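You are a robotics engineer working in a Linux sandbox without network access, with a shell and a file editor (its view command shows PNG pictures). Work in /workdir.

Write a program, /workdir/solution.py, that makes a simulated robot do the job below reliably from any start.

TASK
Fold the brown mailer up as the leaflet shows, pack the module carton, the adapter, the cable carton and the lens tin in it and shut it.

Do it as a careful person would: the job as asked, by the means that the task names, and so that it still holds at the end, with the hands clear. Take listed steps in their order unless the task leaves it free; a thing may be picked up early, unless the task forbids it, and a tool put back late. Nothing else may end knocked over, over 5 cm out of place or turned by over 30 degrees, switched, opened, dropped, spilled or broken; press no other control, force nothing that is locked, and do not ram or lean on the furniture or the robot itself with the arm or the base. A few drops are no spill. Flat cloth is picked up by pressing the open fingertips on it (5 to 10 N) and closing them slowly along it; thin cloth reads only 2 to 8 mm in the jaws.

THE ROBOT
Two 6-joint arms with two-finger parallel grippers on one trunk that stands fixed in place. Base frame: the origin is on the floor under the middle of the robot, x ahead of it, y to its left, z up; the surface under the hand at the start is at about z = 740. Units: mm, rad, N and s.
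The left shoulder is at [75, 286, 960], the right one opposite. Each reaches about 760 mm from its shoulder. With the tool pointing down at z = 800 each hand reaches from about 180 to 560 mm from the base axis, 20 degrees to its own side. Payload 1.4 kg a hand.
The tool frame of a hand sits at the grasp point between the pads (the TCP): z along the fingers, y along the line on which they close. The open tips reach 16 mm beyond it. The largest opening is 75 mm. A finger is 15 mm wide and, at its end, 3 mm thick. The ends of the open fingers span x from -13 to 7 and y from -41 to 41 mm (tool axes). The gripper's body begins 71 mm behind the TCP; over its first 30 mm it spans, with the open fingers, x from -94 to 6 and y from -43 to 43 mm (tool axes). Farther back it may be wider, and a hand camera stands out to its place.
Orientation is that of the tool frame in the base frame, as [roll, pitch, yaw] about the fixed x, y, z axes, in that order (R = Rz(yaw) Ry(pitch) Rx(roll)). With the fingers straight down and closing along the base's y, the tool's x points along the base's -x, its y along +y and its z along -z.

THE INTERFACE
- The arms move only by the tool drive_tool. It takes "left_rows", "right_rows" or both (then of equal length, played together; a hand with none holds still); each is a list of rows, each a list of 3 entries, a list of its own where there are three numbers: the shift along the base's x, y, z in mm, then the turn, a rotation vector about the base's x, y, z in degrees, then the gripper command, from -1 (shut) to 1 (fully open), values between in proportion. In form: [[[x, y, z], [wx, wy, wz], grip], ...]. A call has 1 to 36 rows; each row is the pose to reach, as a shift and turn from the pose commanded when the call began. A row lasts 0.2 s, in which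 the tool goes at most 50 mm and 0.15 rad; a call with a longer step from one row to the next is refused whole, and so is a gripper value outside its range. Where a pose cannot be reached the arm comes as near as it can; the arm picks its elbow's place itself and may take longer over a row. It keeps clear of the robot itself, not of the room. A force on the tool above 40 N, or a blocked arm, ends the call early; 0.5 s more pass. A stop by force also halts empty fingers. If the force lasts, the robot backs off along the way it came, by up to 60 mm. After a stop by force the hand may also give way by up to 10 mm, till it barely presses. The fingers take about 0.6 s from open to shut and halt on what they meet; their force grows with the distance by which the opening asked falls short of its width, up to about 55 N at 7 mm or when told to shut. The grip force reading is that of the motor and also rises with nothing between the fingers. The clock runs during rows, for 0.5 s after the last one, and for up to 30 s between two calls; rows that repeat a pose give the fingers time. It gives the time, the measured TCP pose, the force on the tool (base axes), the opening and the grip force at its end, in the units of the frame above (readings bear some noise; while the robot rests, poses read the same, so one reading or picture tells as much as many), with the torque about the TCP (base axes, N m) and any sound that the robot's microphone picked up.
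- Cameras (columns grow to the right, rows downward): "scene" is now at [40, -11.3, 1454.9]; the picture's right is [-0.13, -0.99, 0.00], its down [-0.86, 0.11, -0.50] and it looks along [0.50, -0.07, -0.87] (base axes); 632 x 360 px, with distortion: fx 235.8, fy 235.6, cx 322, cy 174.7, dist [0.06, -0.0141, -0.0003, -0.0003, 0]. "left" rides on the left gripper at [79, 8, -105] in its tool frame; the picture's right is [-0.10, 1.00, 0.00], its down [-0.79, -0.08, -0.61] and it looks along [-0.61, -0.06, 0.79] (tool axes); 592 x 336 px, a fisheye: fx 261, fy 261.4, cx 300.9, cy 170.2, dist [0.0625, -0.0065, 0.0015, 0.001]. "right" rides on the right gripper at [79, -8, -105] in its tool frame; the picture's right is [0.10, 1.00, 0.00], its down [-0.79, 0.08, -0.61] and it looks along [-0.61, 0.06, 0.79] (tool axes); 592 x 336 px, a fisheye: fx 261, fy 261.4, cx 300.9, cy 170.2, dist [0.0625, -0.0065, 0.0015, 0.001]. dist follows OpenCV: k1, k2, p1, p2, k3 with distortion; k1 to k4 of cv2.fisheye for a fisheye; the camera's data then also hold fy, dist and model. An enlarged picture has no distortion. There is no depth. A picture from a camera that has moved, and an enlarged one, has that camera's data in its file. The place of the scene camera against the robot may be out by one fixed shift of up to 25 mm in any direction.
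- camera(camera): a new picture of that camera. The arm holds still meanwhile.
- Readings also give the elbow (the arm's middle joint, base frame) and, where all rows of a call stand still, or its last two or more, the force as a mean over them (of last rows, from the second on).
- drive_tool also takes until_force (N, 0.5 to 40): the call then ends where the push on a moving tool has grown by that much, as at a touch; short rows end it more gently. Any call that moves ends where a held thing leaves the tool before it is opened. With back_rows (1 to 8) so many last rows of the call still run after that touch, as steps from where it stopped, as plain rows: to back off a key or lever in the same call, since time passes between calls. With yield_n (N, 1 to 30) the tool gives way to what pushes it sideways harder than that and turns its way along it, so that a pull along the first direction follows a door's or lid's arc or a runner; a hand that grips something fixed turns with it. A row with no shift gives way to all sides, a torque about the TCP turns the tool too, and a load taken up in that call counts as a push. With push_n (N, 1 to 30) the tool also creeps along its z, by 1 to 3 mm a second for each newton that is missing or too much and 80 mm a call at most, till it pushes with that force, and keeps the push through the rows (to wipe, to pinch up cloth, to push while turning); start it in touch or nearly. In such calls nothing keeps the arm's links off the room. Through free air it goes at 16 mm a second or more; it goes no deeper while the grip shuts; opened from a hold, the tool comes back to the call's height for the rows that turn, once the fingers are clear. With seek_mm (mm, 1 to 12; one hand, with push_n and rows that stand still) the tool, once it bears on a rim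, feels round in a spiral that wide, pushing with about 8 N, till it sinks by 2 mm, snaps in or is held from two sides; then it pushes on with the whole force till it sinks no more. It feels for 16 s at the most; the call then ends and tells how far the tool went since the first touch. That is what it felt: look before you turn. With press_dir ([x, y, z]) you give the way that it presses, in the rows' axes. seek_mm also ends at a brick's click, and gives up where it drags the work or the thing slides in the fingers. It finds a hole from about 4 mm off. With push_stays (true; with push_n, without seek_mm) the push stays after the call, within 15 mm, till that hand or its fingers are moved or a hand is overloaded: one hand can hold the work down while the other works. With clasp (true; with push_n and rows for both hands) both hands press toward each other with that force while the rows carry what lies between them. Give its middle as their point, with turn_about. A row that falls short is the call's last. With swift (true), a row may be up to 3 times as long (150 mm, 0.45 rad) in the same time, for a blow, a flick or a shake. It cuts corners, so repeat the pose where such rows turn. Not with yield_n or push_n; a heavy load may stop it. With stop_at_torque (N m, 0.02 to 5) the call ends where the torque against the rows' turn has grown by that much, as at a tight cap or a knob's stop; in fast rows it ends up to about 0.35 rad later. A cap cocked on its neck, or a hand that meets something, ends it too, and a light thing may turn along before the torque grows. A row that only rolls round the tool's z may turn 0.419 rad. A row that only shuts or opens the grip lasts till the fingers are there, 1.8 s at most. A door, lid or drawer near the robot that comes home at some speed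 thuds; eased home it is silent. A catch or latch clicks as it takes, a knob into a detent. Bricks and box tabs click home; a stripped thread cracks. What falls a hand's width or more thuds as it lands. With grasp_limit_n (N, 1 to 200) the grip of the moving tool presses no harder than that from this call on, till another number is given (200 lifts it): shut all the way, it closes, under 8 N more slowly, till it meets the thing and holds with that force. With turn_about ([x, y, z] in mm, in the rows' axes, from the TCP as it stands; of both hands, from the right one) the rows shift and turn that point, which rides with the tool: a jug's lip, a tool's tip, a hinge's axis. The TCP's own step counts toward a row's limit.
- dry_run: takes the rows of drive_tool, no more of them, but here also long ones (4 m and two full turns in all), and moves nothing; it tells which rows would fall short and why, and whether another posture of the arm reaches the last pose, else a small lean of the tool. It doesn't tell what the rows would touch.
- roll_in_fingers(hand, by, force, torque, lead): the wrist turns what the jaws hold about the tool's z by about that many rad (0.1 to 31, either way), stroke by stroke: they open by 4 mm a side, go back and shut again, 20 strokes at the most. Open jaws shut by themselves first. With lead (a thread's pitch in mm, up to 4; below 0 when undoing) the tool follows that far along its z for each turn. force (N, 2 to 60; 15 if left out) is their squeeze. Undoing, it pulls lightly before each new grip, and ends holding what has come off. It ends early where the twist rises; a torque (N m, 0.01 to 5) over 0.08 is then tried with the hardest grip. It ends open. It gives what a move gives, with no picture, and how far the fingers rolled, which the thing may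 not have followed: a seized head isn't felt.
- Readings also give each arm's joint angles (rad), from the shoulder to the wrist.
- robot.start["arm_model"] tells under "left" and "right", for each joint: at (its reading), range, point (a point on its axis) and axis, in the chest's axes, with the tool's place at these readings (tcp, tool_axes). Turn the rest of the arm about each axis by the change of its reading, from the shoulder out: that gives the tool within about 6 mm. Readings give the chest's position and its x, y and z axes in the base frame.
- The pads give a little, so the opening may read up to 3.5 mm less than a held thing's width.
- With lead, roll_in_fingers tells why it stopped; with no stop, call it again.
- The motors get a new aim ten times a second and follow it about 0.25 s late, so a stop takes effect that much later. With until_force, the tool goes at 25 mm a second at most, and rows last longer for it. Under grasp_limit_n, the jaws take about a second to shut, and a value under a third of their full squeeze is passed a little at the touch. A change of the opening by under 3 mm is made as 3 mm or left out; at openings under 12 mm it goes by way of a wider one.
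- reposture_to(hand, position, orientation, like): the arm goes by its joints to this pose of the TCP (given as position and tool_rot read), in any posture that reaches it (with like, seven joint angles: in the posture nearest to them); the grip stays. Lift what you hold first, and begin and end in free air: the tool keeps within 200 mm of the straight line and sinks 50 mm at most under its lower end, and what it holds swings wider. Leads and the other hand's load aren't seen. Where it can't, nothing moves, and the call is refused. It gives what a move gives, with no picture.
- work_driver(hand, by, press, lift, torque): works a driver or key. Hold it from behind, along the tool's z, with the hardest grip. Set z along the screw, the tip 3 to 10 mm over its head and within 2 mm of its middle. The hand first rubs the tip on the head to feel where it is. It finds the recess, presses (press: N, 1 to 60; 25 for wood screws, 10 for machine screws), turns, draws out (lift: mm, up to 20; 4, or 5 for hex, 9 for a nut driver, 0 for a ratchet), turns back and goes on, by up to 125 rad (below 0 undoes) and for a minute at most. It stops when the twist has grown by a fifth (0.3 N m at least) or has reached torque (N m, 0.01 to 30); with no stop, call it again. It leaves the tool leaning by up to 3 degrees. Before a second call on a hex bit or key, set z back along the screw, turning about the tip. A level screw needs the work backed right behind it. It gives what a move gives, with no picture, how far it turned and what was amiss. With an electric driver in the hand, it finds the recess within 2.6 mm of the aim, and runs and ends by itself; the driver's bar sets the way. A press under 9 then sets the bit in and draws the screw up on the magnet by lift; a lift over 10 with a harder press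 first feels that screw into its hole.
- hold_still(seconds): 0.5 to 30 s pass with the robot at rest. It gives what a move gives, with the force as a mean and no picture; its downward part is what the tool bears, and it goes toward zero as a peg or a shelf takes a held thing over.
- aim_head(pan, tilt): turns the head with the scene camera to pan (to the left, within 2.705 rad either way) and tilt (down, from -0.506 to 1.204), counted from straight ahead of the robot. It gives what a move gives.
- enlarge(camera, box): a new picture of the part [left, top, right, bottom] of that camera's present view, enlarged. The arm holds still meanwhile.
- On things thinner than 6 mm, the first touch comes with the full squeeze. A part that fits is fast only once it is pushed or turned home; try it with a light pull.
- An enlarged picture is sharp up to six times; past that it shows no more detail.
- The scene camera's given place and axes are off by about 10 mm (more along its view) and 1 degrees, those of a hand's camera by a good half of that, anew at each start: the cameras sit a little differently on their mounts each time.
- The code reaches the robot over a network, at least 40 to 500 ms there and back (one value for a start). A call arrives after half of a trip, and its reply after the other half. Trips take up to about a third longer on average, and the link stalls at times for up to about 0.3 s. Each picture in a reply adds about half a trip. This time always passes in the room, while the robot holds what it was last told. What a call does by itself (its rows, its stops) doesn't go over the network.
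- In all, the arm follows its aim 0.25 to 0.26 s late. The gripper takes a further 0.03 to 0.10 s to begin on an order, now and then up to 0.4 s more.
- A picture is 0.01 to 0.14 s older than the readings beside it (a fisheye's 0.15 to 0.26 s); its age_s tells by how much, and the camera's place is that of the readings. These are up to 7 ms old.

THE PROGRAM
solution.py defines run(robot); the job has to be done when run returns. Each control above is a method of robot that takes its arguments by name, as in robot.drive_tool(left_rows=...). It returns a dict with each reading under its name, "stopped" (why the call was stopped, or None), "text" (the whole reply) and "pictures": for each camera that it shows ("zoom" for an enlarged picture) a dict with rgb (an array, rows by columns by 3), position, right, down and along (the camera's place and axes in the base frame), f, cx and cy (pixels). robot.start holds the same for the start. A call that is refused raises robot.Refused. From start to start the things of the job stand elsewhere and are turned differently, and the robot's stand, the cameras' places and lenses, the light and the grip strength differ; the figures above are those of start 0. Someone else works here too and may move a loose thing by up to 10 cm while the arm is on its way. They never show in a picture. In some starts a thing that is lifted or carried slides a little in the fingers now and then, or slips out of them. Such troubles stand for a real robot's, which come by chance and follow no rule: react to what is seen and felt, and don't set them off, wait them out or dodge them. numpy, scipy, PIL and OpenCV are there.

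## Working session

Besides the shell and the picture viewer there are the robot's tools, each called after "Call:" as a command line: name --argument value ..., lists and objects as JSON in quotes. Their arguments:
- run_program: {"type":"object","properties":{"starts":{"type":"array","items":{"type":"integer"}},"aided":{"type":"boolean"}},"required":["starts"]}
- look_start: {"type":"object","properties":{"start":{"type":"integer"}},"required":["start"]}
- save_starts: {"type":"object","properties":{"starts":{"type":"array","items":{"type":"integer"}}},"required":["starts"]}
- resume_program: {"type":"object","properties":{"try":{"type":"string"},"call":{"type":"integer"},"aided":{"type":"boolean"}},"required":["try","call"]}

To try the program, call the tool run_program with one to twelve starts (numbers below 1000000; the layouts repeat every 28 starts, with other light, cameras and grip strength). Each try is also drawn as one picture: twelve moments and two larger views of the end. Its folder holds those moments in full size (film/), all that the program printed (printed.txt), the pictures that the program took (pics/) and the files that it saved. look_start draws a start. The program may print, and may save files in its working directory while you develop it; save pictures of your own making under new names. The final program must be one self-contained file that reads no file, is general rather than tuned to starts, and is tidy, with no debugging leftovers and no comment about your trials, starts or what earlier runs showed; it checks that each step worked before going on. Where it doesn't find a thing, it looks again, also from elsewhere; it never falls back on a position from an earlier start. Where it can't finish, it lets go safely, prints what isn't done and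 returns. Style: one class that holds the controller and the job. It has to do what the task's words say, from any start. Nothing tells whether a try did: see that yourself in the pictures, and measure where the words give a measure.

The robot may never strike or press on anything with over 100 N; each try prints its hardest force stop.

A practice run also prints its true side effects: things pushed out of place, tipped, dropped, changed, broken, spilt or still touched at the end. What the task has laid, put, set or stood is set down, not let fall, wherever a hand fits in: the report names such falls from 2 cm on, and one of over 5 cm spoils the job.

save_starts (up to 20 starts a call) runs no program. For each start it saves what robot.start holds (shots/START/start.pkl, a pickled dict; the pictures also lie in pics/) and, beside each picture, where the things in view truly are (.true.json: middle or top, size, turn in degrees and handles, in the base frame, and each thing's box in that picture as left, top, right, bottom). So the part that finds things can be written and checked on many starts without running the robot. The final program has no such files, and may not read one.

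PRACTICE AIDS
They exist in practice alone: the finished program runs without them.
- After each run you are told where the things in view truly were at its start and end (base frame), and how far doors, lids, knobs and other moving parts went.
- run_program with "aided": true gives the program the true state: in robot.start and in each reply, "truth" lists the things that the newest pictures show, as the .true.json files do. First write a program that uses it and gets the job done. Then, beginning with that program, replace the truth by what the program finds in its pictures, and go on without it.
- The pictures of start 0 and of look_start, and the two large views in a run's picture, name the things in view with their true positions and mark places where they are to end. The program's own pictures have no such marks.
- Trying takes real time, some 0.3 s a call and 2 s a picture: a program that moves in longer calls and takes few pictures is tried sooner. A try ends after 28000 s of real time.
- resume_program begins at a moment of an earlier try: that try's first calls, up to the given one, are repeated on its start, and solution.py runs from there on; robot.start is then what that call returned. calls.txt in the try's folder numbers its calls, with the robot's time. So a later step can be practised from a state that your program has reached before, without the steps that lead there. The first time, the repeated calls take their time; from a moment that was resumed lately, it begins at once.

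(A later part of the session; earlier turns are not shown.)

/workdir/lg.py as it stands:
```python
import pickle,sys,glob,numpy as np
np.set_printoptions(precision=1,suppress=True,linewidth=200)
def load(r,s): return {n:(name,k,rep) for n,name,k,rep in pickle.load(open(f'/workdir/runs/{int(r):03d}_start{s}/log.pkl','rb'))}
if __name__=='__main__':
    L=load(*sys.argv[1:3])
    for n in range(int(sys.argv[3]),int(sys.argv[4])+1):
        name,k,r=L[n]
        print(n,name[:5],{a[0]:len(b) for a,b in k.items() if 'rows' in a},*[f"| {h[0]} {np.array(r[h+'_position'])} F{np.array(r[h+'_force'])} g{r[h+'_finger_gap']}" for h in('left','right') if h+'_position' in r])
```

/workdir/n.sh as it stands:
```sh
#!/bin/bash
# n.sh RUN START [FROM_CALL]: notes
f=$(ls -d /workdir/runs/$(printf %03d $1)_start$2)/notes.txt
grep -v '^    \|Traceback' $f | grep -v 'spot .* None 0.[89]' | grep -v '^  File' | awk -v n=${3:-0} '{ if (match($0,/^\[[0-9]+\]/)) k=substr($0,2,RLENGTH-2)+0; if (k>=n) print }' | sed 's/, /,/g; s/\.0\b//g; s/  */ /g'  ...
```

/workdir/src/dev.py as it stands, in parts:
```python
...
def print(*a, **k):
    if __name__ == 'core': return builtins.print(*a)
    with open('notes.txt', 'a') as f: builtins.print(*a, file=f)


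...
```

```bash
cd /workdir; cat src/d_pack.py src/e_slide.py src/f_job.py
```

```text
    # ------------------------------------------------------------ the table and the things on it

    def survey(self):
        """Finds the things that are not yet packed, the table's edge and what else stands on it."""
        wanted, things = [name for name in THINGS if name not in self.packed], {}
        for ahead in (250, 130):
            self.park(ahead=ahead)
            self.look()
            views = [self.zoom([(x, side * y, TABLE) for x in (230, 790) for y in (-20, 560)]) for side in (-1, 1)]
            paints = [paint_map(view.rgb) for view in views]
            for name in (name for name in wanted if name not in things):
                found = [find_thing(*seen, THINGS[name], (200, -620), (600, 1240)) for seen in zip(views, paints)]
                for score, body in sorted(found, key=lambda match: -match[0]):
                    body = self.spot(name, body) if score > 0.3 and name not in things else None
                    if body is not None:
                        things[name] = body
            if len(things) == len(wanted):
                self.things.update(things)
                return self.draw_map(views, paints)
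        raise Trouble("not in sight: " + ", ".join(name for name in wanted if name not in things))

    def spot(self, name, body, hand=None):
        """The thing as a close view shows it near where it is thought to be, or None."""
        middle = body.place[:3, 3]
        view = self.look(hand) if hand else self.zoom([middle - 70, middle + 70])
        score, body = find_thing(view, paint_map(view.rgb), THINGS[name], middle[:2] - 45, (90, 90), middle[2])
        self.note('   spot', name, hand, score, body and body.place[:2, 3], body and heading(body.place))
        expected = hand and body is not None and np.linalg.norm(body.place[:3, 3] - middle) < 12
        return body if score > (0.45 if expected else 0.68) else None

    def draw_map(self, views, paints):
        kinds = [("mat",), ("red",), ("red", "white", "card")]
        right, left = (top_view(view._replace(rgb=np.float32(np.dstack(
            [np.isin(seen, [paint(name) for name in kind]) for kind in kinds]))),
            MAP_CORNER, MAP_SIZE, MAP_STEP, TABLE) for view, seen in zip(views, paints))
        middle = cells((0, 0))[1]
        mat, red, tall = np.moveaxis(np.uint8(np.hstack([right[:, :middle], left[:, middle:]]) > 0.4), -1, 0)
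        starts = cv2.morphologyEx(mat, cv2.MORPH_OPEN, disc(8))[:, middle - 160:middle + 160].argmax(0)
        self.edge = MAP_CORNER[0] + MAP_STEP * np.percentile(starts, 25)
        eye, poses = views[0].pose[:3, 3], panel_poses(self.box, self.folds)
        known = [np.vstack(body_corners(body)) for body in self.things.values()]
        known += [carry(poses[name], panel.corners) for name, panel in PANELS.items()]
        foreign = 1 - widened(np.max([shadow(eye, points) for points in known], axis=0), 8)
        foreign[:cells((self.edge + 10, 0))[0]] = 0
        low = np.maximum(red, cv2.morphologyEx(1 - mat, cv2.MORPH_OPEN, disc(5))) * foreign
        tall = cv2.morphologyEx(tall * foreign, cv2.MORPH_CLOSE, disc(5))
        self.clutter = np.maximum(14 * low, 80 * cv2.morphologyEx(tall, cv2.MORPH_OPEN, disc(14)))
        self.bare = 1 - low
        self.bare[:cells((self.edge + 10, 0))[0]] = 0

    def heights(self, but=None, box=None, folds=None):
        """How high the table is built up, cell by cell."""
        heights = patch() if self.clutter is None else self.clutter.copy()
        solids = [np.vstack(body_corners(body)) for name, body in self.things.items() if name != but]
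        if self.box is not None:
            poses = panel_poses(self.box if box is None else box, self.folds if folds is None else folds)
            solids += [carry(poses[name], panel.corners) for name, panel in PANELS.items()]
        for points in solids:
            top = np.uint8(np.clip(points[:, 2].max() - TABLE, 0, 255))
            heights = np.maximum(heights, top * patch(cv2.convexHull(np.float32(points[:, :2]))[:, 0]))
        return widened(heights, 5)

    # ------------------------------------------------------------ taking and setting down

    def strain(self, hand, heights, tip, width):
        """How awkward it is to come to a thing with the fingertips there; None if it cannot be done."""
        poses = [tip, backed(tip, 25), backed(tip, 70), raised(tip, 35)]
        room = min(headroom(heights, place, min(OPENING, width + 24)) for place in poses)
        if room < 0.5:
            return None
        postures = []
        for place in poses:
            postures.append(self.posture(hand, place))
            if postures[-1] is None or np.abs(postures[-1] - postures[0]).max() > 1:
                return None
        return abs(postures[0][5]) + 0.3 * abs(postures[0][4] - np.pi / 2)

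    def grasps(self, hand, heights, body, bearings, leans):
        """The grasps that can be made, lean by lean and the easiest first."""
        for degrees, skew, short in leans:
            turns = range(0, 360, 20) if body.round else [bearing + side for bearing in bearings for side in {skew, -skew}]
            grasps = [grasp_on(body, bearing, degrees, short / (1 + body.round)) for bearing in turns]
            strains = [self.strain(hand, heights, grasp.frame @ grasp.tip, grasp.width) for grasp in grasps]
            for _, _, index in sorted((grasp.width > 50, strain, index) for index, (grasp, strain)
                                      in enumerate(zip(grasps, strains)) if strain is not None):
                yield grasps[index]

    def packing_grasp(self, name, body, heights):
        """A grasp with which the thing can be set on its berth, or None."""
        thing = THINGS[name]
        bearings, leans = ((90, 270), (8, 18, 0, 26)) if thing.berth[1] > 0 else ((0, 180), (22, 26))
        return next(self.grasps(thing.hand, heights, body, bearings, [(degrees, 0, 0) for degrees in leans]), None)

    def take(self, name, choose):
        """Lifts a thing by the grasp that `choose` gives for it. False if it has to be sought anew."""
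        hand = THINGS[name].hand
        for _ in range(3):
            before, grasp = self.things[name], choose(self.things[name])
            if grasp is None:
                return False
            tip, wide = grasp.frame @ grasp.tip, grip_for(grasp.width + 24)
            way = self.route(hand, backed(tip, 70), self.heights())
            self.move(speed=40, **{hand: [dict(station, grip=wide, rows=1) for station in way] + [dict(rows=2)]})
            body = self.spot(name, before, hand)
            if body is None:
                return False
            change = invert(before.place) @ body.place
            angle = 0 if body.round else (heading(change) + 90) % 180 - 90
            self.things[name] = body._replace(place=before.place @ slide(*change[:2, 3], angle))
            if np.linalg.norm(change[:2, 3]) < 12 and abs(angle) < 10 and (body.size == before.size).all():
                break
        else:
            return False
        tip = self.things[name].place @ invert(before.place) @ tip
        self.move(speed=20, **{hand: [dict(pose=backed(tip, 32))]})
        self.settle(hand, 1.5)
        self.move(speed=8, **{hand: [dict(pose=tip), dict(rows=1)]})
        self.move(squeeze=25, **{hand: [dict(grip=-1, rows=1), dict(rows=6)]})
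        if self.holds(hand, grasp):
            self.move(speed=10, **{hand: [dict(pose=raised(tip, 35))]})
        if not self.holds(hand, grasp):
            self.release(hand, OPENING)
        return self.grip[hand] < -0.99

    def holds(self, hand, grasp):
        self.note('   holds', self.reading[hand + "_finger_gap"], grasp.width, self.reading[hand + "_gripper_force"])
        return -7 < self.reading[hand + "_finger_gap"] - grasp.width < 12

    def release(self, hand, gap):
        self.move(squeeze=200, **{hand: [dict(grip=grip_for(gap), rows=1), dict(rows=3)]})
        self.move(speed=14, **{hand: [dict(pose=backed(self.goal(hand), 75), push=(0, 0, 0))]})

    def set_down(self, hand, grasp, tip, play):
        self.settle(hand, 1.5)
        self.move(speed=10, **{hand: [dict(pose=blend(tip, self.goal(hand), 0.3))]})
        self.move(speed=5, **{hand: [dict(pose=tip), dict(push=(0, 0, -1), rows=2)]})
        held = self.holds(hand, grasp)
        self.release(hand, self.reading[hand + "_finger_gap"] + play)
        return held

    # ------------------------------------------------------------ making room

    def plan_move(self, name, body, banned, tray):
        """A grasp, and a frame to bring it to off the banned cells, from where the thing can be
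        packed if any such place is free."""
        hand = THINGS[name].hand
        heights, later = self.heights(name), self.heights(name, *tray)
        free = cv2.erode(self.bare * (1 - banned) * (np.maximum(heights, later) == 0), disc(18))
        base = self.true[hand].points[0, :2]
        places = np.array([(x, y) for x in range(280, 680, 15) for y in range(-550, 551, 15)])
        places = places[free[tuple(cells(places).T)] > 0]
        room = cv2.distanceTransform(free, cv2.DIST_L2, 3)[tuple(cells(places).T)] * MAP_STEP
        reach = np.linalg.norm(places - base, axis=1)
        cost = (0.3 * np.linalg.norm(places - body.place[:2, 3], axis=1) + np.maximum(np.abs(reach - 420), 50)
                - 4 * np.minimum(room, 40))
        places = places[np.argsort(cost)][np.sort(cost) < np.inf][:400]
        leans = [(10, 0, 0), (25, 0, 0), (35, 0, 0), (44, 0, 0), (44, 0, 10), (44, 20, 8), (48, 0, 14), (48, 20, 12),
                 (52, 0, 15), (52, 20, 13)]
        spare = None
        for grasp in islice(self.grasps(hand, heights, body, (90, 270, 0, 180), leans), 3):
            for place in places[np.linalg.norm(places - base, axis=1) < 620][:120:2]:
                outward = np.degrees(np.arctan2(*(place - base)[::-1]))
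                for bearing in outward + np.array([0, 45, -45, 80, -80]):
                    frame = pose(rot_z(bearing), (*place, TABLE))
                    moved = body._replace(place=frame @ invert(grasp.frame) @ body.place)
                    if (widened(patch(body_corners(moved)[0]), 6) * (banned | 1 - self.bare | (heights > 0))).any():
                        continue
                    if self.strain(hand, heights, frame @ grasp.tip, grasp.width) is None:
                        continue
                    if self.packing_grasp(name, moved, later) is not None:
                        return grasp, frame
                    spare = spare or (grasp, frame)
        return spare

    def move_thing(self, name, banned, tray):
        """Sets a thing down somewhere else on the table."""
        hand, plan = THINGS[name].hand, []

        def choose(body):
            plan[:] = self.plan_move(name, body, banned, tray) or [None]
            return plan[0]

        if self.take(name, choose):
            grasp, frame = plan
            self.note('move', name, 'to', frame[:2, 3], heading(frame))
            tip = frame @ grasp.tip
            self.move(speed=30, **{hand: self.route(hand, raised(tip, 35), self.heights(name))})
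            self.set_down(hand, grasp, tip, 20)
            self.things[name] = self.things[name]._replace(place=frame @ invert(grasp.frame) @ self.things[name].place)

    def in_the_way(self, banned):
        return [name for name, body in self.things.items()
                if name not in self.packed and (patch(body_corners(body)[0]) * banned).any()]

    def clear(self, banned, goal):
        """Moves the things off the banned cells, to where they can be packed from."""
        tray = (goal, TRAY)
        for _ in range(4):
            astray = self.in_the_way(banned)
            if not astray:
                return
            for name in astray:
                self.move_thing(name, banned, tray)
                self.park(THINGS[name].hand)
            self.survey()
        raise Trouble("there is no room to fold the mailer")

    # ------------------------------------------------------------ packing

    def pack(self, name):
        thing, hand = THINGS[name], THINGS[name].hand
        for _ in range(6):
            plan = []

            def choose(body):
                plan[:] = [self.packing_grasp(name, body, self.heights(name))]
                return plan[0]

            if choose(self.things[name]) is None:
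                near = widened(patch(flat(self.box, both_sides([(150, -90), (150, 90)]))), 60)
                self.move_thing(name, near, (self.box, self.folds))
            elif self.take(name, choose) and self.bring_in(name, plan[0]):
                self.park(hand)
                self.packed.append(name)
                return
            self.survey()
        raise Trouble(f"the {name} could not be packed")

    def bring_in(self, name, grasp):
        """Carries a thing round the lid and over the wall and sets it on its berth."""
        thing, hand = THINGS[name], THINGS[name].hand
        frame = self.box @ berth_frame(thing, grasp.width)
        tip = frame @ grasp.tip
        over = pose(at=74 * frame[:3, 2] - 8 * (thing.berth[1] < 0) * self.box[:3, 1]) @ tip
        beside = pose(self.box[:3, :3] @ invert(self.box)[:3, :3] @ tip[:3, :3], carry(self.box, (SIDE[hand] * 235, -25, 42)))
        self.move(speed=30, **{hand: self.route(hand, beside, self.heights(name))})
        if self.holds(hand, grasp):
            rise = pose(tip[:3, :3], carry(self.box, (SIDE[hand] * 150, -25, 82)))
            self.move(speed=20, **{hand: [dict(pose=rise), dict(pose=over)]})
        if not self.holds(hand, grasp):
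            self.move(squeeze=200, **{hand: [dict(grip=1)]})
            return False
        self.things[name] = self.things[name]._replace(
            place=pose(self.box[:3, :3] @ rot_z(90), carry(self.box, (*thing.berth, CARD / 2))))
        return self.set_down(hand, grasp, tip, 11)

    # ------------------------------------------------------------ bringing the blank to where it can be folded

    def rank_pushes(self, goal):
        """The pushes that can be made, by how near they and a further one bring the blank to its goal."""
        bases = [spot_of(self.true[hand].points[0]) for hand in HANDS]
        rim = spot_of(outline_marks(OUTLINE, 25)[0] - BLANK_MIDDLE)
        fixtures, things = self.clutter > 0, patch(*(body_corners(body)[0] for body in self.things.values()))

        def within_reach(tips):
            near = np.any([(np.abs(tips - base) < 610).all(1) for base in bases], axis=0)
            return near & (tips.real.min(1) > max(300, self.edge + 22))

        def crowding(layer, spots, margin):
            room = cv2.distanceTransform(np.uint8(layer == 0), cv2.DIST_L2, 3) * MAP_STEP
            depth = np.maximum(0, margin - room[tuple(np.moveaxis(cells(point_of(spots)), -1, 0))]).max(2)
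            return np.maximum(0, depth[:, 1:] - depth[:, :1]).mean(1)

        middles, yaws, tips = pushed(*blank_state(self.box), slice(None))
        rims = middles[..., None] + np.exp(1j * yaws)[..., None] * rim
        costs = (0.35 * blank_miss(middles[:, -1], yaws[:, -1], goal) + 0.04 * PUSHES.length
                 + 6 * crowding(fixtures, rims, 30) + crowding(things, rims, 15)
                 + 3 * np.maximum(0, min(self.edge + 110, middles[0, 0].real) - middles.real.min(1)))
        usable = np.flatnonzero(within_reach(tips))
        for index in usable:
            state = middles[index, -1], yaws[index, -1]
            later, turned, tips = pushed(*state, [0, 3, 6])
            misses = blank_miss(later[:, -1], turned[:, -1], goal) + 4 + 0.08 * PUSHES.length
            costs[index] += misses[within_reach(tips)].min(initial=blank_miss(*state, goal))
        return usable[np.argsort(costs[usable])]

    def pushing_hand(self, tips, facing):
        """A hand and its rotation for a push along these places; its flat side is toward the card."""
        heights = self.heights()
        for degrees in (0, 18, 32):
            options = []
            for hand, spin in product(HANDS, range(0, 360, 30)):
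                outward = np.degrees(np.angle(tips.mean() - spot_of(self.true[hand].points[0])))
                rotation = rot_z(outward) @ rot_y(-degrees) @ rot_z(spin) @ aim(-UP, (-1, 0, 0))
                if abs(np.angle(spot_of(rotation[:, 0]) / facing)) > 1.7:
                    continue
                places = [pose(rotation, point) for point in point_of(tips)]
                postures = [self.posture(hand, place, 0.15) for place in
                            (raised(places[0], 45), places[0], places[len(places) // 2], places[-1], raised(places[-1], 45))]
                if (all(angles is not None for angles in postures) and np.abs(np.diff(postures, axis=0)).max() < 1.5
                        and min(headroom(heights, place, 0) for place in places) > -8):
                    options.append((np.abs(postures).max(0)[5] - 2 * min(np.min(postures, axis=0)[2], 1.3), hand, rotation))
            if options:
                return min(options, key=lambda option: option[0])[1:]
        return None

    def push_blank(self, goal, elbow_room):
        """Makes the best push toward the goal with a fingertip on the table, if nothing has to be moved for it."""
        middle, yaw = blank_state(self.box)
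        for index in self.rank_pushes(goal)[:30]:
            middles, yaws, tips = (stages[index] for stages in pushed(middle, yaw, slice(None)))
            tips = np.r_[middle + np.exp(1j * yaw) * PUSHES.landing[index], tips]
            choice = self.pushing_hand(tips, (tips[1] - tips[0]) * np.exp(1j * (yaws[3] - yaw)))
            if choice is not None:
                break
        else:
            raise Trouble("the flat mailer is out of reach")
        places = [blank_at(*state) for state in zip(middles, yaws)]
        swept = widened(patch(*(flat(place, OUTLINE) for place in places)), 5)
        if self.in_the_way(swept):
            return self.clear(np.maximum(widened(swept, 25), elbow_room), goal)
        hand, rotation = choice
        part = tip_corner(rotation, -UP)
        stations = [pose(rotation, point - rotation @ part * UP) for point in point_of(tips)]
        self.come(hand, dict(pose=raised(stations[0], 45), grip=-1), dict(pose=raised(stations[0], 10)))
        self.settle(hand, 2.5)
        self.go(hand, 4, dict(pose=stations[0], push=-2.5 * UP))
        self.go(hand, 9, *[dict(pose=station, push=point_of(2.5 * step / abs(step), -2.5))
                           for station, step in zip(stations[1:], np.diff(tips))], dict(rows=2))
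        self.tell(f'push {PUSHES.bearing[index]:.0f} {PUSHES.length[index]}', [hand])
        self.go(hand, 12, dict(pose=pose(at=point_of(0.8 * (tips[0] - tips[1]) * np.exp(1j * (yaws[-1] - yaw)), 3))
                               @ self.actual(hand), push=(0, 0, 0)))
        self.let_go(hand, 40)
        self.box = places[-1]
        self.park()
        self.inspect({})
        now = blank_state(self.box)
        self.note('   from', np.array([middle.real, middle.imag, np.degrees(yaw)]), 'meant', np.array([(middles[-1] - middle).real, (middles[-1] - middle).imag, np.degrees(yaws[-1] - yaw)]), 'got', np.array([(now[0] - middle).real, (now[0] - middle).imag, wrap(np.degrees(now[1] - yaw))]))

    def place_blank(self):
        """Clears the things away and pushes the blank to the middle, its front wall toward the robot:
        either with room for a finger on the table before it, or out over the table's edge."""
        self.survey()
        ahead = max(395, self.edge + 144) if self.edge < 275 else self.edge + 88
        goal = pose(rot_z(-90), (ahead, 0, TABLE + CARD / 2))
        elbow_room = patch(flat(goal, both_sides(HALF_ELBOW_ROOM)))
        for _ in range(30):
            if blank_miss(*blank_state(self.box), goal) < 9:
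                self.survey()
                return self.clear(elbow_room, goal)
            self.push_blank(goal, elbow_room)
        raise Trouble("the flat mailer cannot be brought to its place")

    # ------------------------------------------------------------ the job

    def withdraw(self):
        """Takes the hands off whatever they touch."""
        for hand in sorted(HANDS, key=lambda h: -self.push[h][2]):
            if self.goal(hand)[2, 3] < TABLE + 215:
                gap = min(OPENING, self.reading[hand + "_finger_gap"] + 14)
                self.go(hand, 10, dict(pose=self.actual(hand), push=(0, 0, 0), rows=3))
                self.move(squeeze=200, **{hand: [dict(grip=grip_for(gap), rows=3)]})
                self.go(hand, 12, dict(pose=backed(self.goal(hand), 60)))

    def attempt(self, what, step, loose, done):
        """Does a step of the folding until the head camera shows that it has worked."""
        for _ in range(4):
            if done():
                self.mark(what.replace(' ', '_'))
                return
            try:
                step()
            except Trouble as trouble:
                print(f"{what}: {trouble}")
                self.withdraw()
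            self.park()
            self.inspect(loose)
        if not done():
            raise Trouble(f"{what} would not fold")

    def folded(self, degrees, *names):
        return all(self.folds[name] >= degrees for name in names)

    def fold_tray(self):
        walls = {"front wall": (0, 110), "back wall": (0, 110)}
        self.attempt("the front wall", self.raise_front_wall, walls, lambda: self.folded(76, "front wall"))
        self.attempt("the back wall", self.raise_back_wall, walls, lambda: self.folded(76, "back wall"))
        walls = {"front wall": (65, 100), "back wall": (65, 100)}
        for hand in HANDS[::-1]:
            ears = [f"{hand} back ear", f"{hand} front ear"]
            self.attempt(f"the {hand} ears", lambda: self.fold_ears(hand), {**walls, **dict.fromkeys(ears, (-20, 110))},
                         lambda: self.folded(68, *ears))
        for hand in HANDS:
            outer, top, inner = (f"{hand} {name}" for name in ("outer wall", "wall top", "inner wall"))
            self.attempt(f"the {hand} side wall", lambda: self.roll_wall(hand),
                         {outer: (0, 100), top: (0, 100), inner: (0, 100), **walls},
                         lambda: self.folded(82, outer) and self.folds[top] + self.folds[inner] > 168)

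    def close_mailer(self):
        for hand in HANDS:
            self.attempt(f"the {hand} wing", lambda: self.fold_wing(hand), {"lid": (-20, 30), f"{hand} wing": (0, 125)},
                         lambda: self.folded(86, f"{hand} wing"))
        self.attempt("the lid", self.shut_lid, {"lid": (-20, 95), "tuck": (0, 110)}, lambda: self.folded(85, "lid"))

    def do_job(self, first=0):
        if first < 1:
            self.get_ready()
            self.mark('cal')
        if first < 2:
            self.place_blank()
            self.mark('placed')
            self.calibrate(SURVEY)
            self.park()
            self.mark('ready')
        if first < 3:
            self.fold_tray()
        self.pack_all()
        self.close_mailer()

    def pack_all(self):
        self.survey()
        for name in THINGS:
            if name not in self.packed:
                self.pack(name)
                self.mark(name.replace(' ', '_'))
```

```bash
cd /workdir; cat src/aa_card.py src/ab_items.py src/dev.py
```

```text
# ---------------------------------------------------------------- the mailer in any state of folding

def both_sides(half):
    return half + [(-u, v) for u, v in half[::-1]]


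def make_panels():
    """Each panel on the flat blank, after the one that it hangs on."""
    ear = [(95, 59.3), (142.8, 59.3), (146.3, 63), (146.3, 96.4), (121.6, 110.4), (95, 112.3)]
    wing = [(87.3, 117.3), (102.8, 122.2), (120.2, 138.6), (135.6, 163.4), (135.6, 200.6), (87.3, 217.8)]
    table = {"floor": (None, (0, 0), (0, 1), both_sides([(98.2, -56.5), (98.2, 56.5)])),
             "front wall": ("floor", (0, -56.5), (0, -1), both_sides([(95, -113.8), (95, -56.5)])),
             "back wall": ("floor", (0, 56.5), (0, 1), both_sides([(95, 56.5), (95, 114.7)])),
             "lid": ("back wall", (0, 114.7), (0, 1), both_sides([(87.3, 114.7), (87.3, 224.2)])),
             "tuck": ("lid", (0, 224.2), (0, 1), both_sides([(82.3, 224.2), (82.3, 254), (76, 270), (61, 276.2)]))}
    for hand, s in SIDE.items():
        for name, parent, hinge, corners in [
                ("front ear", "front wall", 95, np.multiply(ear, (1, -1))),
                ("back ear", "back wall", 95, ear),
                ("wing", "lid", 87.3, wing),
                ("outer wall", "floor", 98.2, [(98.2, -58), (156.2, -58), (156.2, 58), (98.2, 58)]),
                ("wall top", f"{hand} outer wall", 156.2, [(156.2, -53.7), (163.1, -53.7), (163.1, 53.7), (156.2, 53.7)]),
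                ("inner wall", f"{hand} wall top", 163.1, [(163.1, -53.6), (218, -50.8), (218, 50.8), (163.1, 53.6)])]:
            table[f"{hand} {name}"] = (parent, (s * hinge, 0), (s, 0), np.multiply(corners, (s, 1)))
    panels = {}
    for name, (parent, hinge, out, corners) in table.items():
        corners = np.array(corners, float)
        corners = corners[cv2.convexHull(corners.astype(np.float32), returnPoints=False).ravel()]
        points, along, _ = outline_marks(corners, 4.0)
        normals = unit(np.roll(corners, -1, 0) - corners) @ [[0, -1], [1, 0]]
        crease = Crease(np.r_[hinge, 0.0], np.r_[out, 0.0], UP)
        inset = np.outer(np.abs((points - crease.origin) @ crease.out) < 0.1, crease.out)
        panels[name] = Panel(parent, crease, np.c_[corners, 0 * corners[:, 0]],
                             np.c_[normals, -(normals * corners).sum(1)],
                             np.vstack([points + (UP + inset) * CARD / 2, points - UP * CARD / 2]),
                             np.vstack([along, along]))
    return panels


PANELS = make_panels()
TRAY = {name: 0 if name in ("floor", "lid", "tuck") or "wing" in name else 90 for name in PANELS}
LIKELY_FOLDS = {f"{hand} outer wall": [{f"{hand} wall top": top, f"{hand} inner wall": inner}
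                                       for top, inner in [(0, 0), (30, 5), (60, 5), (65, 30), (70, 55), (90, 90)]]
                for hand in HANDS}
LIKELY_FOLDS["lid"] = [{"tuck": fold} for fold in (0, 20, 45, 70, 90)]


def panel_poses(box, folds):
    poses = {None: box}
    for name, panel in PANELS.items():
        origin, out, up = panel.crease
        rotation = turn(np.radians(folds.get(name, 0)) * np.cross(out, up))
        poses[name] = poses[panel.parent] @ pose(rotation, origin - rotation @ origin)
    return poses


def on_lid(lid, tuck, distance, outside=0.0):
    """A point on the tuck flap that far from the lid's edge, the way along it and the way it folds."""
    hinge = Crease(np.array([0, 57.5, 58.2]), (0, 0, 1), (0, -1, 0))
    along, normal = swung(hinge, lid + tuck)
    return hinge.origin + 109.5 * swung(hinge, lid)[0] + distance * along - outside * normal, along, normal


def hanging_on(names):
    """These panels and all that fold along with them."""
    names = list(names)
    for name, panel in PANELS.items():
        if panel.parent in names and name not in names:
            names.append(name)
    return names


def seen_rims(view, poses, names):
    """Pixels on the rims of these panels that no card hides, with the rims' normals there
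    and the length of rim that each stands for."""
    points = np.vstack([carry(poses[name], PANELS[name].rim) for name in names])
    along = np.vstack([PANELS[name].along @ poses[name][:3, :3].T for name in names])
    for name, panel in PANELS.items():
        back = invert(poses[name])
        local, eye = carry(back, points), carry(back, view.pose[:3, 3])
        face = np.sign(eye[2]) * (CARD / 2 - 0.2)
        share = (face - local[:, 2]) / (eye[2] - local[:, 2] + 1e-9)
        crossing = local[:, :2] + share[:, None] * (eye - local)[:, :2]
        clear = (share < 0) | ((crossing @ panel.sides[:, :2].T + panel.sides[:, 2]).max(1) > -0.3)
        points, along = points[clear], along[clear]
    pixels = project(view, points)
    tangent = project(view, points + along) - pixels
    return pixels, unit(tangent[:, ::-1] * (1, -1)), np.linalg.norm(tangent, axis=1)


def make_judge(view, blur):
    """A function that tells how well the picture bears out a pose and state of the mailer."""
    r, g, _ = np.moveaxis(view.rgb.astype(np.float32) + 20, -1, 0)
    layers = cv2.GaussianBlur(np.dstack([np.log(r + g), 2 * np.log(r / g)]), (0, 0), blur)
    slopes = np.dstack([cv2.Scharr(layers, -1, 1, 0), cv2.Scharr(layers, -1, 0, 1)]) * (blur + 0.5) / 1.6
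    kind = card_map(view.rgb)
    height, width = np.array(kind.shape) // 2

    def judge(box, folds, ignored=()):
        poses = panel_poses(box, folds)
        pixels, normal, length = seen_rims(view, poses, [name for name in PANELS if name not in ignored])
        if not len(pixels):
            return 0.0
        slope = sample(slopes, pixels[None])[0]
        strength = np.linalg.norm(slope[:, :2] * normal[:, :1] + slope[:, 2:] * normal[:, 1:], axis=1)
        column, row = np.clip(np.round(pixels / 2), 0, (width - 1, height - 1)).astype(int).T
        crowd = np.bincount(row * width + column, length, height * width).reshape(height, width)
        crowd = sample(cv2.GaussianBlur(crowd.astype(np.float32), (0, 0), 1.2), pixels[None] / 2)[0] * 6
        score = (length / np.maximum(crowd, 1) * (strength / (1 + strength) - 0.3)).sum()
        if ignored:
            return score
        covered = np.zeros(kind.shape, np.uint8)
        for name, panel in PANELS.items():
            cv2.fillConvexPoly(covered, np.int32(project(view, carry(poses[name], panel.corners)) * 16), 1, 8, 4)
        return score + 0.01 * cv2.mean(kind, covered)[0] * cv2.countNonZero(covered)

    return judge


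def match_shadow(view, box, folds, turns, reach):
    """The mailer's rough pose near the given one, by matching its shape with the brown in the picture."""
    step, half, eye = 4.0, 75, view.pose[:3, 3]
    corner = box[:2, 3] - reach - half * step
    brown = np.maximum(card_map(top_view(view, corner, [2 * (reach + half * step)] * 2, step, TABLE)), 0)
    best = (0, box)
    for yaw in turns:
        turned, shape = box @ pose(rot_z(yaw)), np.zeros((2 * half + 1,) * 2, np.float32)
        poses = panel_poses(turned, folds)
        for name, panel in PANELS.items():
            rays = carry(poses[name], panel.corners) - eye
            cast = eye + rays * (TABLE - eye[2]) / rays[:, 2:] - box[:3, 3]
            cv2.fillConvexPoly(shape, np.int32(np.round(cast[:, 1::-1] / step)) + half, 1)
        score = cv2.matchTemplate(brown, 2 * shape - cv2.dilate(shape, np.ones((11, 11))), cv2.TM_CCORR) / shape.sum()
        if score.max() > best[0]:
            cell = np.array(np.unravel_index(score.argmax(), score.shape))
            best = (score.max(), pose(turned[:3, :3], (*((cell + half) * step + corner), box[2, 3])))
    return best


def climb(score, start, steps):
    """Steps along one axis at a time, with ever shorter steps, to where the score is highest."""
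    place, best = np.array(start, float), score(start)
    for step in (np.diag(steps), np.diag(steps) / 3):
        for _ in range(12):
            value, index = max((score(place + move), i) for i, move in enumerate([*step, *-step]))
            if value <= best:
                break
            place, best = place + [*step, *-step][index], value
    return place


def fit_mailer(view, box, folds, loose):
    """Score, pose and folds of the mailer; the folds of the loose panels are sought in their ranges."""
    folds = dict(folds)
    for blur in (3.0, 1.5):
        judge = make_judge(view, blur)
        box = box @ slide(*climb(lambda x: judge(box @ slide(*x), folds, hanging_on(loose)),
                                 np.zeros(3), np.array([1, 1, 0.5]) * blur))
    for _ in range(2):
        for name, (low, high) in loose.items():
            trials = [{name: fold} for fold in np.arange(low, high + 1, 2.5)]
            trials += [{**trial, **further} for trial in trials[::2] for further in LIKELY_FOLDS.get(name, [])
                       if set(further) <= set(loose)]
            folds.update(max(trials, key=lambda trial: judge(box, {**folds, **trial})))
    judge = make_judge(view, 0.8)

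    def state(x):
        return box @ slide(*x[:3]), {**folds, **dict(zip(loose, x[3:]))}

    best = state(climb(lambda x: judge(*state(x)), [0, 0, 0, *(folds[name] for name in loose)],
                       [0.8, 0.8, 0.4] + [1.5] * len(loose)))
    return judge(*best), *best


# ---------------------------------------------------------------- the things to pack

def paint_map(rgb):
    """The number in PAINTS of each pixel's colour, which is judged against the mat's."""
    logs = np.log(cv2.GaussianBlur(rgb.astype(np.float32), (0, 0), 0.7) + 12)
    shades = np.dstack([logs[..., 0] - logs[..., 1], logs[..., 2] - logs[..., 1], logs[..., 1]])
    mat = card_map(rgb) < 0
    shades -= np.median(shades[mat], axis=0) if mat.sum() > 500 else (-0.27, -0.2, 5)
    paints = np.linalg.norm(shades[..., None, :2] - np.array(list(PAINTS.values())), axis=-1).argmin(-1)
    paints[np.isin(paints, (paint("white"), paint("card"))) & (shades[..., 2] < -0.8)] = len(PAINTS)
    return paints


def paint(name):
    return list(PAINTS).index(name)


def body_corners(body):
    """The corners of a thing's foot and of its top."""
    if body.round:
        foot = [rot_z(angle) @ (body.size[0] / 2, 0, 0) for angle in range(0, 360, 20)]
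    else:
        foot = np.array([(1, 1, 0), (-1, 1, 0), (-1, -1, 0), (1, -1, 0)]) * body.size / 2
    return carry(body.place, foot), carry(body.place, foot + UP * body.size[2])


def close_up(view, image, point, half=150, scale=2.0):
    """A square view of an image around a point, with `scale` pixels to a millimetre there."""
    ray = point - view.pose[:3, 3]
    camera, distance = pose(aim(ray, view.pose[:3, 0]), view.pose[:3, 3]), np.linalg.norm(ray)
    across, down = np.meshgrid(*[(np.arange(2 * half) - half) / scale] * 2)
    grid = carry(camera, np.dstack([across, down, np.full(down.shape, distance)]))
    return View(sample(image, project(view, grid)), camera, scale * distance, half, None, None)


def fit_body(view, layers, body):
    """A thing's pose near the given one, and how well (up to 1) the picture bears it out.
    The layers tell what may be a part of the thing, what has its own colour and what is ground."""
    near = close_up(view, layers, carry(body.place, UP * body.size[2]))
    near.rgb[..., :2] = cv2.morphologyEx(near.rgb[..., :2], cv2.MORPH_CLOSE, np.ones((9, 9)))

    def shape(points):
        hull = cv2.convexHull(np.int32(np.clip(project(near, points), -999, 999) * 16))
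        return cv2.fillConvexPoly(np.zeros(near.rgb.shape[:2], np.uint8), hull, 1, 8, 4)

    def judge(x):
        foot, top = body_corners(body._replace(place=body.place @ slide(*x)))
        whole = shape(np.vstack([foot, top]))
        part, own = cv2.mean(near.rgb, shape(top) if body.round else whole)[:2]
        ring = cv2.dilate(whole, np.ones((17, 17))) - whole
        return part * min(1, 0.7 + own) + cv2.mean(near.rgb, ring)[2] - 1

    tries = [climb(judge, (0, 0, yaw), (6, 6, 12)) for yaw in ([0] if body.round else range(0, 180, 45))]
    best = climb(judge, max(tries, key=judge), (1, 1, 0 if body.round else 2))
    return judge(best), body._replace(place=body.place @ slide(*best))


def find_thing(view, paints, thing, corner, size, height=TABLE):
    """Score and body of the best match for a thing that stands within a rectangle, or (0, None)."""
    own = np.float32(paints == paint(thing.paint))
    grey = np.isin(paints, (paint("white"), len(PAINTS)))
    ground = np.isin(paints, (paint("mat"), paint("card")))
    layers, step, margin = np.float32(np.dstack([np.maximum(own, 0.9 * grey), own, ground])), 3.0, 60
    corner = np.subtract(corner, margin)
    plan = top_view(view._replace(rgb=layers), corner, np.add(size, 2 * margin), step, height + thing.size[2])
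    middle, around = cv2.blur(plan, (9, 9)), cv2.blur(plan[..., 2], (37, 37))
    peaks = (middle[..., 0] * np.minimum(1, 4 * middle[..., 1]) * around)[20:-20, 20:-20].copy()
    width, length, thickness = thing.size
    lies = [thing.size] if thing.round else [thing.size, (thickness, length, width)]
    best = (0, None)
    for _ in range(3):
        _, peak, _, (column, row) = cv2.minMaxLoc(peaks)
        if peak < 0.15:
            break
        cv2.circle(peaks, (column, row), 15, 0, -1)
        place = pose(at=(*(corner + margin + step * np.array([row, column])), height))
        for lie, trust in zip(lies, (1, 0.9)):
            if best[0] < 0.85:
                score, body = fit_body(view, layers, Body(np.array(lie), thing.round, place))
                best = max(best, (score * trust, body), key=lambda found: found[0])
    return best


# ---------------------------------------------------------------- the table's map

def cells(points):
    """Row and column of points on the map."""
    index = np.round((np.asarray(points)[..., :2] - MAP_CORNER) / MAP_STEP)
    return np.int32(np.clip(index, 0, np.divide(MAP_SIZE, MAP_STEP) - 1))


def patch(*polygons):
    """The map's cells within these polygons."""
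    mask = np.zeros(np.int32(np.divide(MAP_SIZE, MAP_STEP)), np.uint8)
    for polygon in polygons:
        cv2.fillPoly(mask, [cells(polygon)[:, ::-1].copy()], 1)
    return mask


def disc(radius):
    return cv2.getStructuringElement(cv2.MORPH_ELLIPSE, (2 * round(radius / MAP_STEP) + 1,) * 2)


def widened(layer, radius):
    return cv2.dilate(layer, disc(radius))


def shadow(eye, points):
    """What a convex thing hides of the table."""
    cast = eye + (points - eye) * (TABLE - eye[2]) / (points[:, 2:] - eye[2])
    return patch(cv2.convexHull(np.float32(cast[:, :2]))[:, 0])


def flat(place, outline):
    return carry(place, np.c_[outline, np.zeros(len(outline))])


def headroom(heights, tip, gap, laden=False):
    """How far a hand is above all that stands on the table."""
    points = carry(tip, hand_points(gap))
    if laden:
        points = np.vstack([points, tip[:3, 3] + [(x, y, -6) for x in (-30, 0, 30) for y in (-30, 0, 30)]])
    return (points[:, 2] - TABLE - heights[tuple(cells(points).T)]).min()


def grasp_on(body, bearing, degrees, short=0):
    """A grasp with the fingers leaning toward a bearing in the thing's frame, short of its middle."""
    slope, across = np.radians(degrees), np.radians(bearing)
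    tip = pose(rot_y(-degrees) @ aim((0, 0, -1), (-1, 0, 0)),
               ((body.size[2] / 2 - 4) * np.tan(slope) - short, 0, 4.5 + 5 * np.sin(slope) ** 2))
    width = body.size[0] if body.round else body.size[int(abs(np.cos(across)) > 0.7)]
    return Grasp(body.place @ pose(rot_z(bearing)), tip, width)


def berth_frame(thing, width):
    """Where a grasp's frame is to come in the mailer. In the back row the thing is tipped
    forward, which keeps the hand off the lid."""
    u, v = thing.berth
    if v < 0:
        return pose(rot_z(90), (u, v, CARD / 2))
    return pose(rot_x(18), (u, v - width / 2, CARD / 2)) @ pose(rot_z(0 if u < 0 else 180), (0, width / 2, 0))


# ---------------------------------------------------------------- pushing the flat blank
# Places on the table are complex numbers here; those on the blank count from its middle.

def spot_of(points):
    return np.asarray(points)[..., 0] + 1j * np.asarray(points)[..., 1]


def point_of(spots, height=TABLE):
    return np.stack([np.real(spots), np.imag(spots), np.full(np.shape(spots), height)], -1)


def make_pushes():
    """Ways to push with a fingertip on a straight piece of the blank's rim: where the tip lands, where
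    it bears, and the blank's shift and turn along the way, as friction all over its face makes them."""
    def distance(point):
        return -cv2.pointPolygonTest(np.float32(OUTLINE), point[:2].tolist(), True)

    rows, shares = [], np.linspace(0, 1, 7)
    for point, along, outward in zip(*outline_marks(OUTLINE, 17)):
        if all(13 < distance(point + 15 * outward + side * along) < 16.5 for side in (-8, 0, 8)):
            contact, out = spot_of(point - BLANK_MIDDLE), spot_of(outward)
            for slant, length in product((-0.4, 0, 0.4), (8, 15, 25, 40, 60, 90, 130, 180, 250)):
                force = -out * np.exp(1j * slant)
                spin = (np.conj(contact) * force).imag / BLANK_RADIUS**2
                way = shares * length / abs(force + 1j * spin * contact)
                rows.append((contact + 15 * out, contact + 5 * out, length,
                             force * way * np.exp(0.5j * spin * way) * np.sinc(spin * way / (2 * np.pi)), spin * way))
    return Push(*map(np.array, zip(*rows)))


PUSHES = make_pushes()


def blank_state(box):
    return spot_of(carry(box, BLANK_MIDDLE)), np.radians(heading(box))


def blank_at(middle, yaw):
    return pose(rot_z(np.degrees(yaw)), point_of(middle, TABLE + CARD / 2)) @ pose(at=-BLANK_MIDDLE)


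def pushed(middle, yaw, stages):
    """The blank's middle and yaw and the fingertip's place at these stages of every push."""
    middles, yaws = middle + np.exp(1j * yaw) * PUSHES.shift[:, stages], yaw + PUSHES.turn[:, stages]
    return middles, yaws, middles + np.exp(1j * yaws) * PUSHES.bearing[:, None]


def blank_miss(middle, yaw, goal):
    """How far the blank is from its goal; up to 9 is near enough."""
    shift, spin = middle - blank_state(goal)[0], wrap(np.degrees(yaw) - heading(goal))
    return np.sqrt(shift.real**2 + (0.4 * shift.imag) ** 2 + (2.2 * spin) ** 2)
    def note(self, *a):
        print(f"[{self.robot.n}]", *[np.round(x, 2).tolist() if isinstance(x, (np.ndarray, float, np.floating)) else x for x in a])

    def mark(self, name):
        import pickle
        d = {k: v for k, v in self.__dict__.items() if k != 'robot'}
        d['reading'] = {k: v for k, v in d['reading'].items() if k != 'pictures'}
        d['arms'] = {h: tuple(a) for h, a in d['arms'].items()}; d['true'] = {h: tuple(a) for h, a in d['true'].items()}
        d['things'] = {k: tuple(b) for k, b in d['things'].items()}
        d['scene'] = tuple(d['scene']._replace(rgb=d['scene'].rgb * 0))
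        pickle.dump((self.robot.n, d), open(f'mark_{name}.pkl', 'wb'))
        print('MARK', name, 'call', self.robot.n, 'clock', self.reading.get('clock'))

    def state(self, **k):
        pass

    def tell(self, label='', hands=HANDS, pic=False):
        if pic: self.snap()
        shown = self.__dict__.setdefault('shown', {})
        s = ' '.join(f"{k}={v:.0f}" for k, v in sorted(self.robot.fresh.items()) if abs(v - shown.get(k, 0)) > 1.4 or (not hands and abs(v) > 1.4))
        shown.update({k: v for k, v in self.robot.fresh.items() if f'{k}=' in s})
        m = [x for x in self.robot.truth or [] if x['name'] == 'brown mailer']
        b = f" box{[int(c) for c in m[0]['centre']]} {m[0]['yaw']:.0f} t{m[0]['tilt']}" if m else ''
        if b != shown.get('box'): s += b; shown['box'] = b
        for h in hands:
            B = invert(self.box)
            s += f" | {h[0]} at{np.round(carry(B, self.actual(h)[:3, 3])).astype(int).tolist()} err{np.round(B[:3,:3] @ (self.actual(h)[:3, 3] - self.goal(h)[:3, 3])).astype(int).tolist()} F{np.round(B[:3,:3] @ self.reading[h + '_force']).astype(int).tolist()}"
        print(f"[{self.robot.n}] {label}: {s}".replace(', ', ','))

    def snap(self):
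        return self.zoom(carry(self.box, [(-230, -130, 0), (230, -130, 0), (-150, 200, 60), (150, 200, 60)]))


import builtins, os
def print(*a, **k):
    if __name__ == 'core': return builtins.print(*a)
    with open('notes.txt', 'a') as f: builtins.print(*a, file=f)


class Proxy:
    def __init__(self, robot, n=0):
        self._r, self.n, self.start, self.Refused, self.truth, self.log = robot, n, robot.start, robot.Refused, robot.start.get('truth'), []
        self.known, self.fresh = {}, {}
    def __getattr__(self, name):
        f = getattr(self._r, name)
        def call(**k):
            self.n += 1
            r = f(**k)
            self.truth = r.get('truth', self.truth)
            if 'truth' in r:
                self.fresh = {short(x['name']): x['now'] for x in r['truth'] if 'now' in x}; self.known.update(self.fresh)
            self.log.append((self.n, name, k, {a: b for a, b in r.items() if a != 'pictures'}))
            if r.get('stopped') and 'left the tool' not in str(r['stopped']): print(f'[{self.n}] STOP', str(r['stopped'])[:90])
            for line in r['text'].split('\n'):
                if any(w in line.lower() for w in ('sound', 'click', 'thud', 'heard', 'crack')): print(f'[{self.n}] SOUND', line)
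            return r
        return call


def run(robot):
    import pickle, base64, zlib, traceback, time
    t0 = time.time()
    if STATE:
        n, d = pickle.loads(zlib.decompress(base64.b64decode(STATE)))
        p = Packer.__new__(Packer); p.__dict__.update(d); p.robot = Proxy(robot, n)
        p.arms = {h: Arm(*a) for h, a in p.arms.items()}; p.true = {h: Arm(*a) for h, a in p.true.items()}; p.scene = View(*p.scene); revive(p)
    else:
        p = Packer(Proxy(robot))
    try:
        experiment(p)
    except Exception:
        print(traceback.format_exc()); builtins.print(p.robot.n, ' '.join(x.name for x in traceback.extract_tb(__import__('sys').exc_info()[2])[2:]), traceback.format_exc().splitlines()[-1][:200])
    pickle.dump(p.robot.log, open('log.pkl', 'wb'))
    builtins.print('real time', round(time.time() - t0), 'cpu', round(time.process_time()))


def mkst(p):
    def st(R, at, push=None, off=(0, 0, 0), **k):
        B = p.box
        if push is not None: k['push'] = B[:3, :3] @ np.array(push, float)
        return dict(pose=B @ pose(R, np.array(at, float) - R @ np.array(off, float)), **k)
    return st

def ang(p, name):
    return p.robot.fresh.get(name, float('nan'))

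def short(name):
    name = name.replace('brown mailer ', '')
    for a, b in [('left ', 'l'), ('right ', 'r'), ('lid wing', 'W'), ('wing', 'W'), ('wall top', 'T'), ('outer wall', 'O'), ('inner wall', 'I'), ('front ear', 'fe'), ('back ear', 'be'), ('front wall', 'F'), ('back wall', 'B'), ('tuck flap', 'K'), ('tuck', 'K'), ('lid', 'L')]:
        name = name.replace(a, b)
    return name

LONG = {short(n): n for n in PANELS}
def folds(**k): return {LONG[a]: b for a, b in k.items()}

def revive(p):
    for k, v in dict(bias={h: np.zeros(6) for h in HANDS}, clicks=0, owed={}, things={}, packed=[], clutter=None, bare=None, edge=None).items(): p.__dict__.setdefault(k, v)
    p.folds = {**dict.fromkeys(PANELS, 0), **p.folds}
    p.things = {k: Body(*b) for k, b in p.things.items()}
```

```bash
cd /workdir; ./n.sh 61 21; python3 - <<'E'
from lg import *
L=load(61,21)
print(L[306][2]['text'])
E
grep -h SOUND runs/0[3-6]*/notes.txt runs/0[3-6]*/printed.txt | sed 's/\[[0-9]*\]//' | sort | uniq -c
```

```text
[272] squared: B=85 F=84 L=6
[275] edge: | l at[-220,-32,-1] err[4,-2,0] F[-9,-2,2]
[276] lifted 68 63.5 52.7: B=85 F=84 lT=7
[278] edge: | l at[-221,-34,-1] err[3,-3,-1] F[-9,-3,2]
[279] lifted 68 64.4 61.5: B=85 F=84 L=6 lI=15 lO=2 lT=41
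[283] creased: B=85 F=84 lI=4 lT=64
[288] carried: B=84 F=84 L=6 lI=2 lT=55
[300] caged: lI=100 lO=90 lT=72 | l at[-90,-26,4] err[2,0,1] F[2,2,-1]
MARK caged_left call 300 clock 663.1
[302] cage (101,4,-3,13,0,1) 12.4 3.6: lI=108 lT=70 | l at[-93,-25,4] err[1,1,0] F[0,1,0]
[303] cage (102.5,4,-8,13,0,1) 12.8 7: lT=72 | l at[-95,-26,4] err[1,0,1] F[-4,-1,3]
[304] cage (102.5,2,-8,13,0,4) 13 7.9: lT=73 | l at[-95,-26,3] err[1,0,2] F[-2,-1,7]
[305] cage (103.5,2,-11,13,0,5) 14.5 16.5: lI=103 lT=77 | l at[-95,-27,3] err[2,-1,2] F[-6,-2,8]
[306] SOUND heard: click,click
[308] seat: B=86 F=88 lI=96 lT=83 | l at[-93,-6,60] err[0,4,0] F[2,3,11]
[314] end: lT=83
clock: 673.9
left_position: [390.3, 99.5, 842.6]
left_tool_rot: [-3.124, 0.353, -3.084]
left_force: [2.3, -0.9, -2.8]
left_moment: [-0.03, -0.08, -0.02]
left_finger_gap: 22.5
left_gripper_force: 0.2
left_joint angles: [0.564, 0.414, 0.0, 1.881, 0.546, 1.758, 0.59]
left_elbow: [166.9, 233.1, 1202.1]
right_position: [410.3, -13.9, 758.0]
right_tool_rot: [2.733, 0.412, 2.985]
right_force: [-1.6, -1.5, 18.6]
right_moment: [0.02, -0.09, 0.01]
right_finger_gap: 0.0
right_gripper_force: 43.2
right_joint angles: [0.611, 0.668, 0.0, 1.991, -0.089, 1.541, 0.691]
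right_elbow: [210.0, -195.1, 1167.1]
left joints allow a turn about the tool's z of: [2.793, -1.396]
chest position: [-0.2, 0.0, 960.0]
chest axes: [[1.0, 0.0, 0.0003], [0.0, 1.0, 0.0], [-0.0003, 0.0, 1.0]]
head pan, tilt: [0.0, 0.998]
heard: click, click
      5  SOUND heard: click, click
```

```bash
cd /workdir; grep -l SOUND runs/*/notes.txt runs/*/printed.txt; for f in $(grep -l SOUND runs/0[3-6]*/printed.txt); do echo == $f; grep -B6 -A3 SOUND $f | cut -c1-200; done; python3 lg.py 61 21 300 308
```

```text
runs/057_start4/notes.txt
runs/061_start21/notes.txt
runs/041_start4/printed.txt
runs/043_start4/printed.txt
runs/045_start4/printed.txt
== runs/041_start4/printed.txt
[143] cage 101 4 25.2: rI=82 rT=84 | r at[88,-25,4] err[1,1,1] F[-1,-1,3]
[144] STOP stopped in row 4 (right hand): the held thing left the tool; the commanded pose is now the
[145] cage 101 4 18.1: rI=99 rT=73 | r at[93,-24,4] err[1,2,1] F[-2,2,0]
[146] cage 101 4 13.4: rI=107 rT=70 | r at[95,-24,4] err[1,2,1] F[-2,3,0]
[147] cage 101 4 9.7: rI=109 | r at[96,-25,3] err[0,1,0] F[-2,3,0]
MARK nearr call 147 clock 307.0
[148] SOUND heard: click, click
[148] rolled: B=88 F=88 lfe=-9 rI=99 rO=90 rT=80 rbe=90 rfe=90
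MARK rolledr call 148 clock 309.7
[152] end: lfe=-9 rI=99 rO=90 rT=80 rfe=90
== runs/043_start4/printed.txt
[153] pinch 2.1: lI=6 | l at[-167,-29,33] err[3,-3,-2] F[0,-1,0]
[156] carry: lI=-2 lO=64 lT=36 lfe=85 box[418,-15,742] -89 t1 | l at[-114,-29,89] err[-3,-3,-4] F[-3,1,1]
[162] cage 102 47 49.1: F=84 lI=4 lO=83 lT=67 lfe=88 box[418,-15,741] -89 t0 | l at[-83,-24,64] err[0,2,1] F[-3,-1,0]
[165] cage 101 14 35.8: F=86 lI=51 lO=90 lT=96 lfe=93 box[419,-15,741] -89 t0 | l at[-79,-22,18] err[3,4,3] F[-2,-2,4]
[166] cage 101 5 35.7: lI=58 lT=98 | l at[-80,-24,4] err[3,2,0] F[-1,0,3]
[171] cage 102.5 14 13.2: lI=106 lT=74 lbe=90 lfe=90 | l at[-93,-25,7] err[3,1,-6] F[-1,-1,-4]
[172] SOUND heard: click, click
[172] cage 102.5 2 13.3: lI=100 lT=80 | l at[-94,-25,6] err[2,1,5] F[-1,0,7]
[173] rolled: B=88 F=88 lI=98 lO=90 lT=81 lbe=90 lfe=90 rbe=87 rfe=86
MARK rolledl call 173 clock 361.3
== runs/045_start4/printed.txt
[188] arc 128: rT=120 | r at[117,-38,45] err[1,-8,-6] F[-2,-3,5]
[191] off: B=88 F=88 lI=96 lO=90 lT=84 rI=4 rT=68 rfe=86
MARK creasedr call 191 clock 403.8
[193] pinch 2.2: rI=6 rT=62 | r at[171,-31,30] err[1,-5,-5] F[0,-1,1]
[196] carry: rI=-1 rO=63 rT=38 box[418,-16,741] -90 t0 | r at[118,-34,86] err[7,-8,-7] F[4,-2,-2]
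[202] cage 102 47 49.1: rI=5 rO=80 rT=75 rbe=88 rfe=88 | r at[89,-29,59] err[5,-3,-4] F[2,-1,-2]
[215] SOUND heard: click, click
[215] cage 102.5 2 13.0: rI=100 rO=90 rT=80 rbe=90 rfe=90 box[418,-15,741] -90 t0 | r at[96,-29,6] err[0,-3,5] F[3,-1,9]
[216] rolled: B=89 F=89 lI=96 lO=90 lT=84 rI=99 rO=90 rT=80 rfe=90
MARK rolledr call 216 clock 453.4
300 drive {'l': 3, 'r': 3} | l [388.8  92.6 764.8] F[ 2.6 -2.  -0.6] g17.8 | r [409.9 -14.8 758.1] F[ 0.2 -1.1 17.3] g0.0
301 drive {'l': 4} | l [388.3  95.1 764.8] F[-1.2 -0.1  0.4] g12.6 | r [415.7 -10.  764.4] F[0.4 0.4 0.8] g0.0
302 drive {'l': 3, 'r': 3} | l [388.8  95.9 764.7] F[ 0.6 -0.4 -0.5] g12.4 | r [410.2 -13.7 758.2] F[-1.  -1.1 16.7] g0.0
303 drive {'l': 4} | l [387.4  95.1 764.2] F[-1.7  4.2  2.8] g12.8 | r [410.3 -14.  758.1] F[-2.  -2.  16.4] g0.0
304 drive {'l': 4} | l [387.2  94.9 763.6] F[-1.1  2.2  7. ] g13.0 | r [410.3 -14.  758. ] F[-1.4 -1.5 17.6] g0.0
305 drive {'l': 4} | l [386.7  94.6 763.2] F[-2.   5.9  8. ] g14.5 | r [410.4 -14.  758. ] F[-1.7 -1.7 17.4] g0.0
306 drive {'l': 13} | l [390.3  99.5 842.6] F[ 2.3 -0.9 -2.8] g22.5 | r [410.3 -13.9 758. ] F[-1.6 -1.5 18.6] g0.0
307 drive {'l': 2} | l [405.  100.  841.4] F[-3.7  1.1 -0.1] g0.0 | r [410.4 -13.9 758. ] F[-1.9 -1.6 18.1] g0.0
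308 drive {'l': 8} | l [409.5 101.3 820. ] F[ 3.2 -1.8 11.2] g0.0 | r [410.4 -13.9 758. ] F[-1.1 -1.1 17.3] g0.0
```

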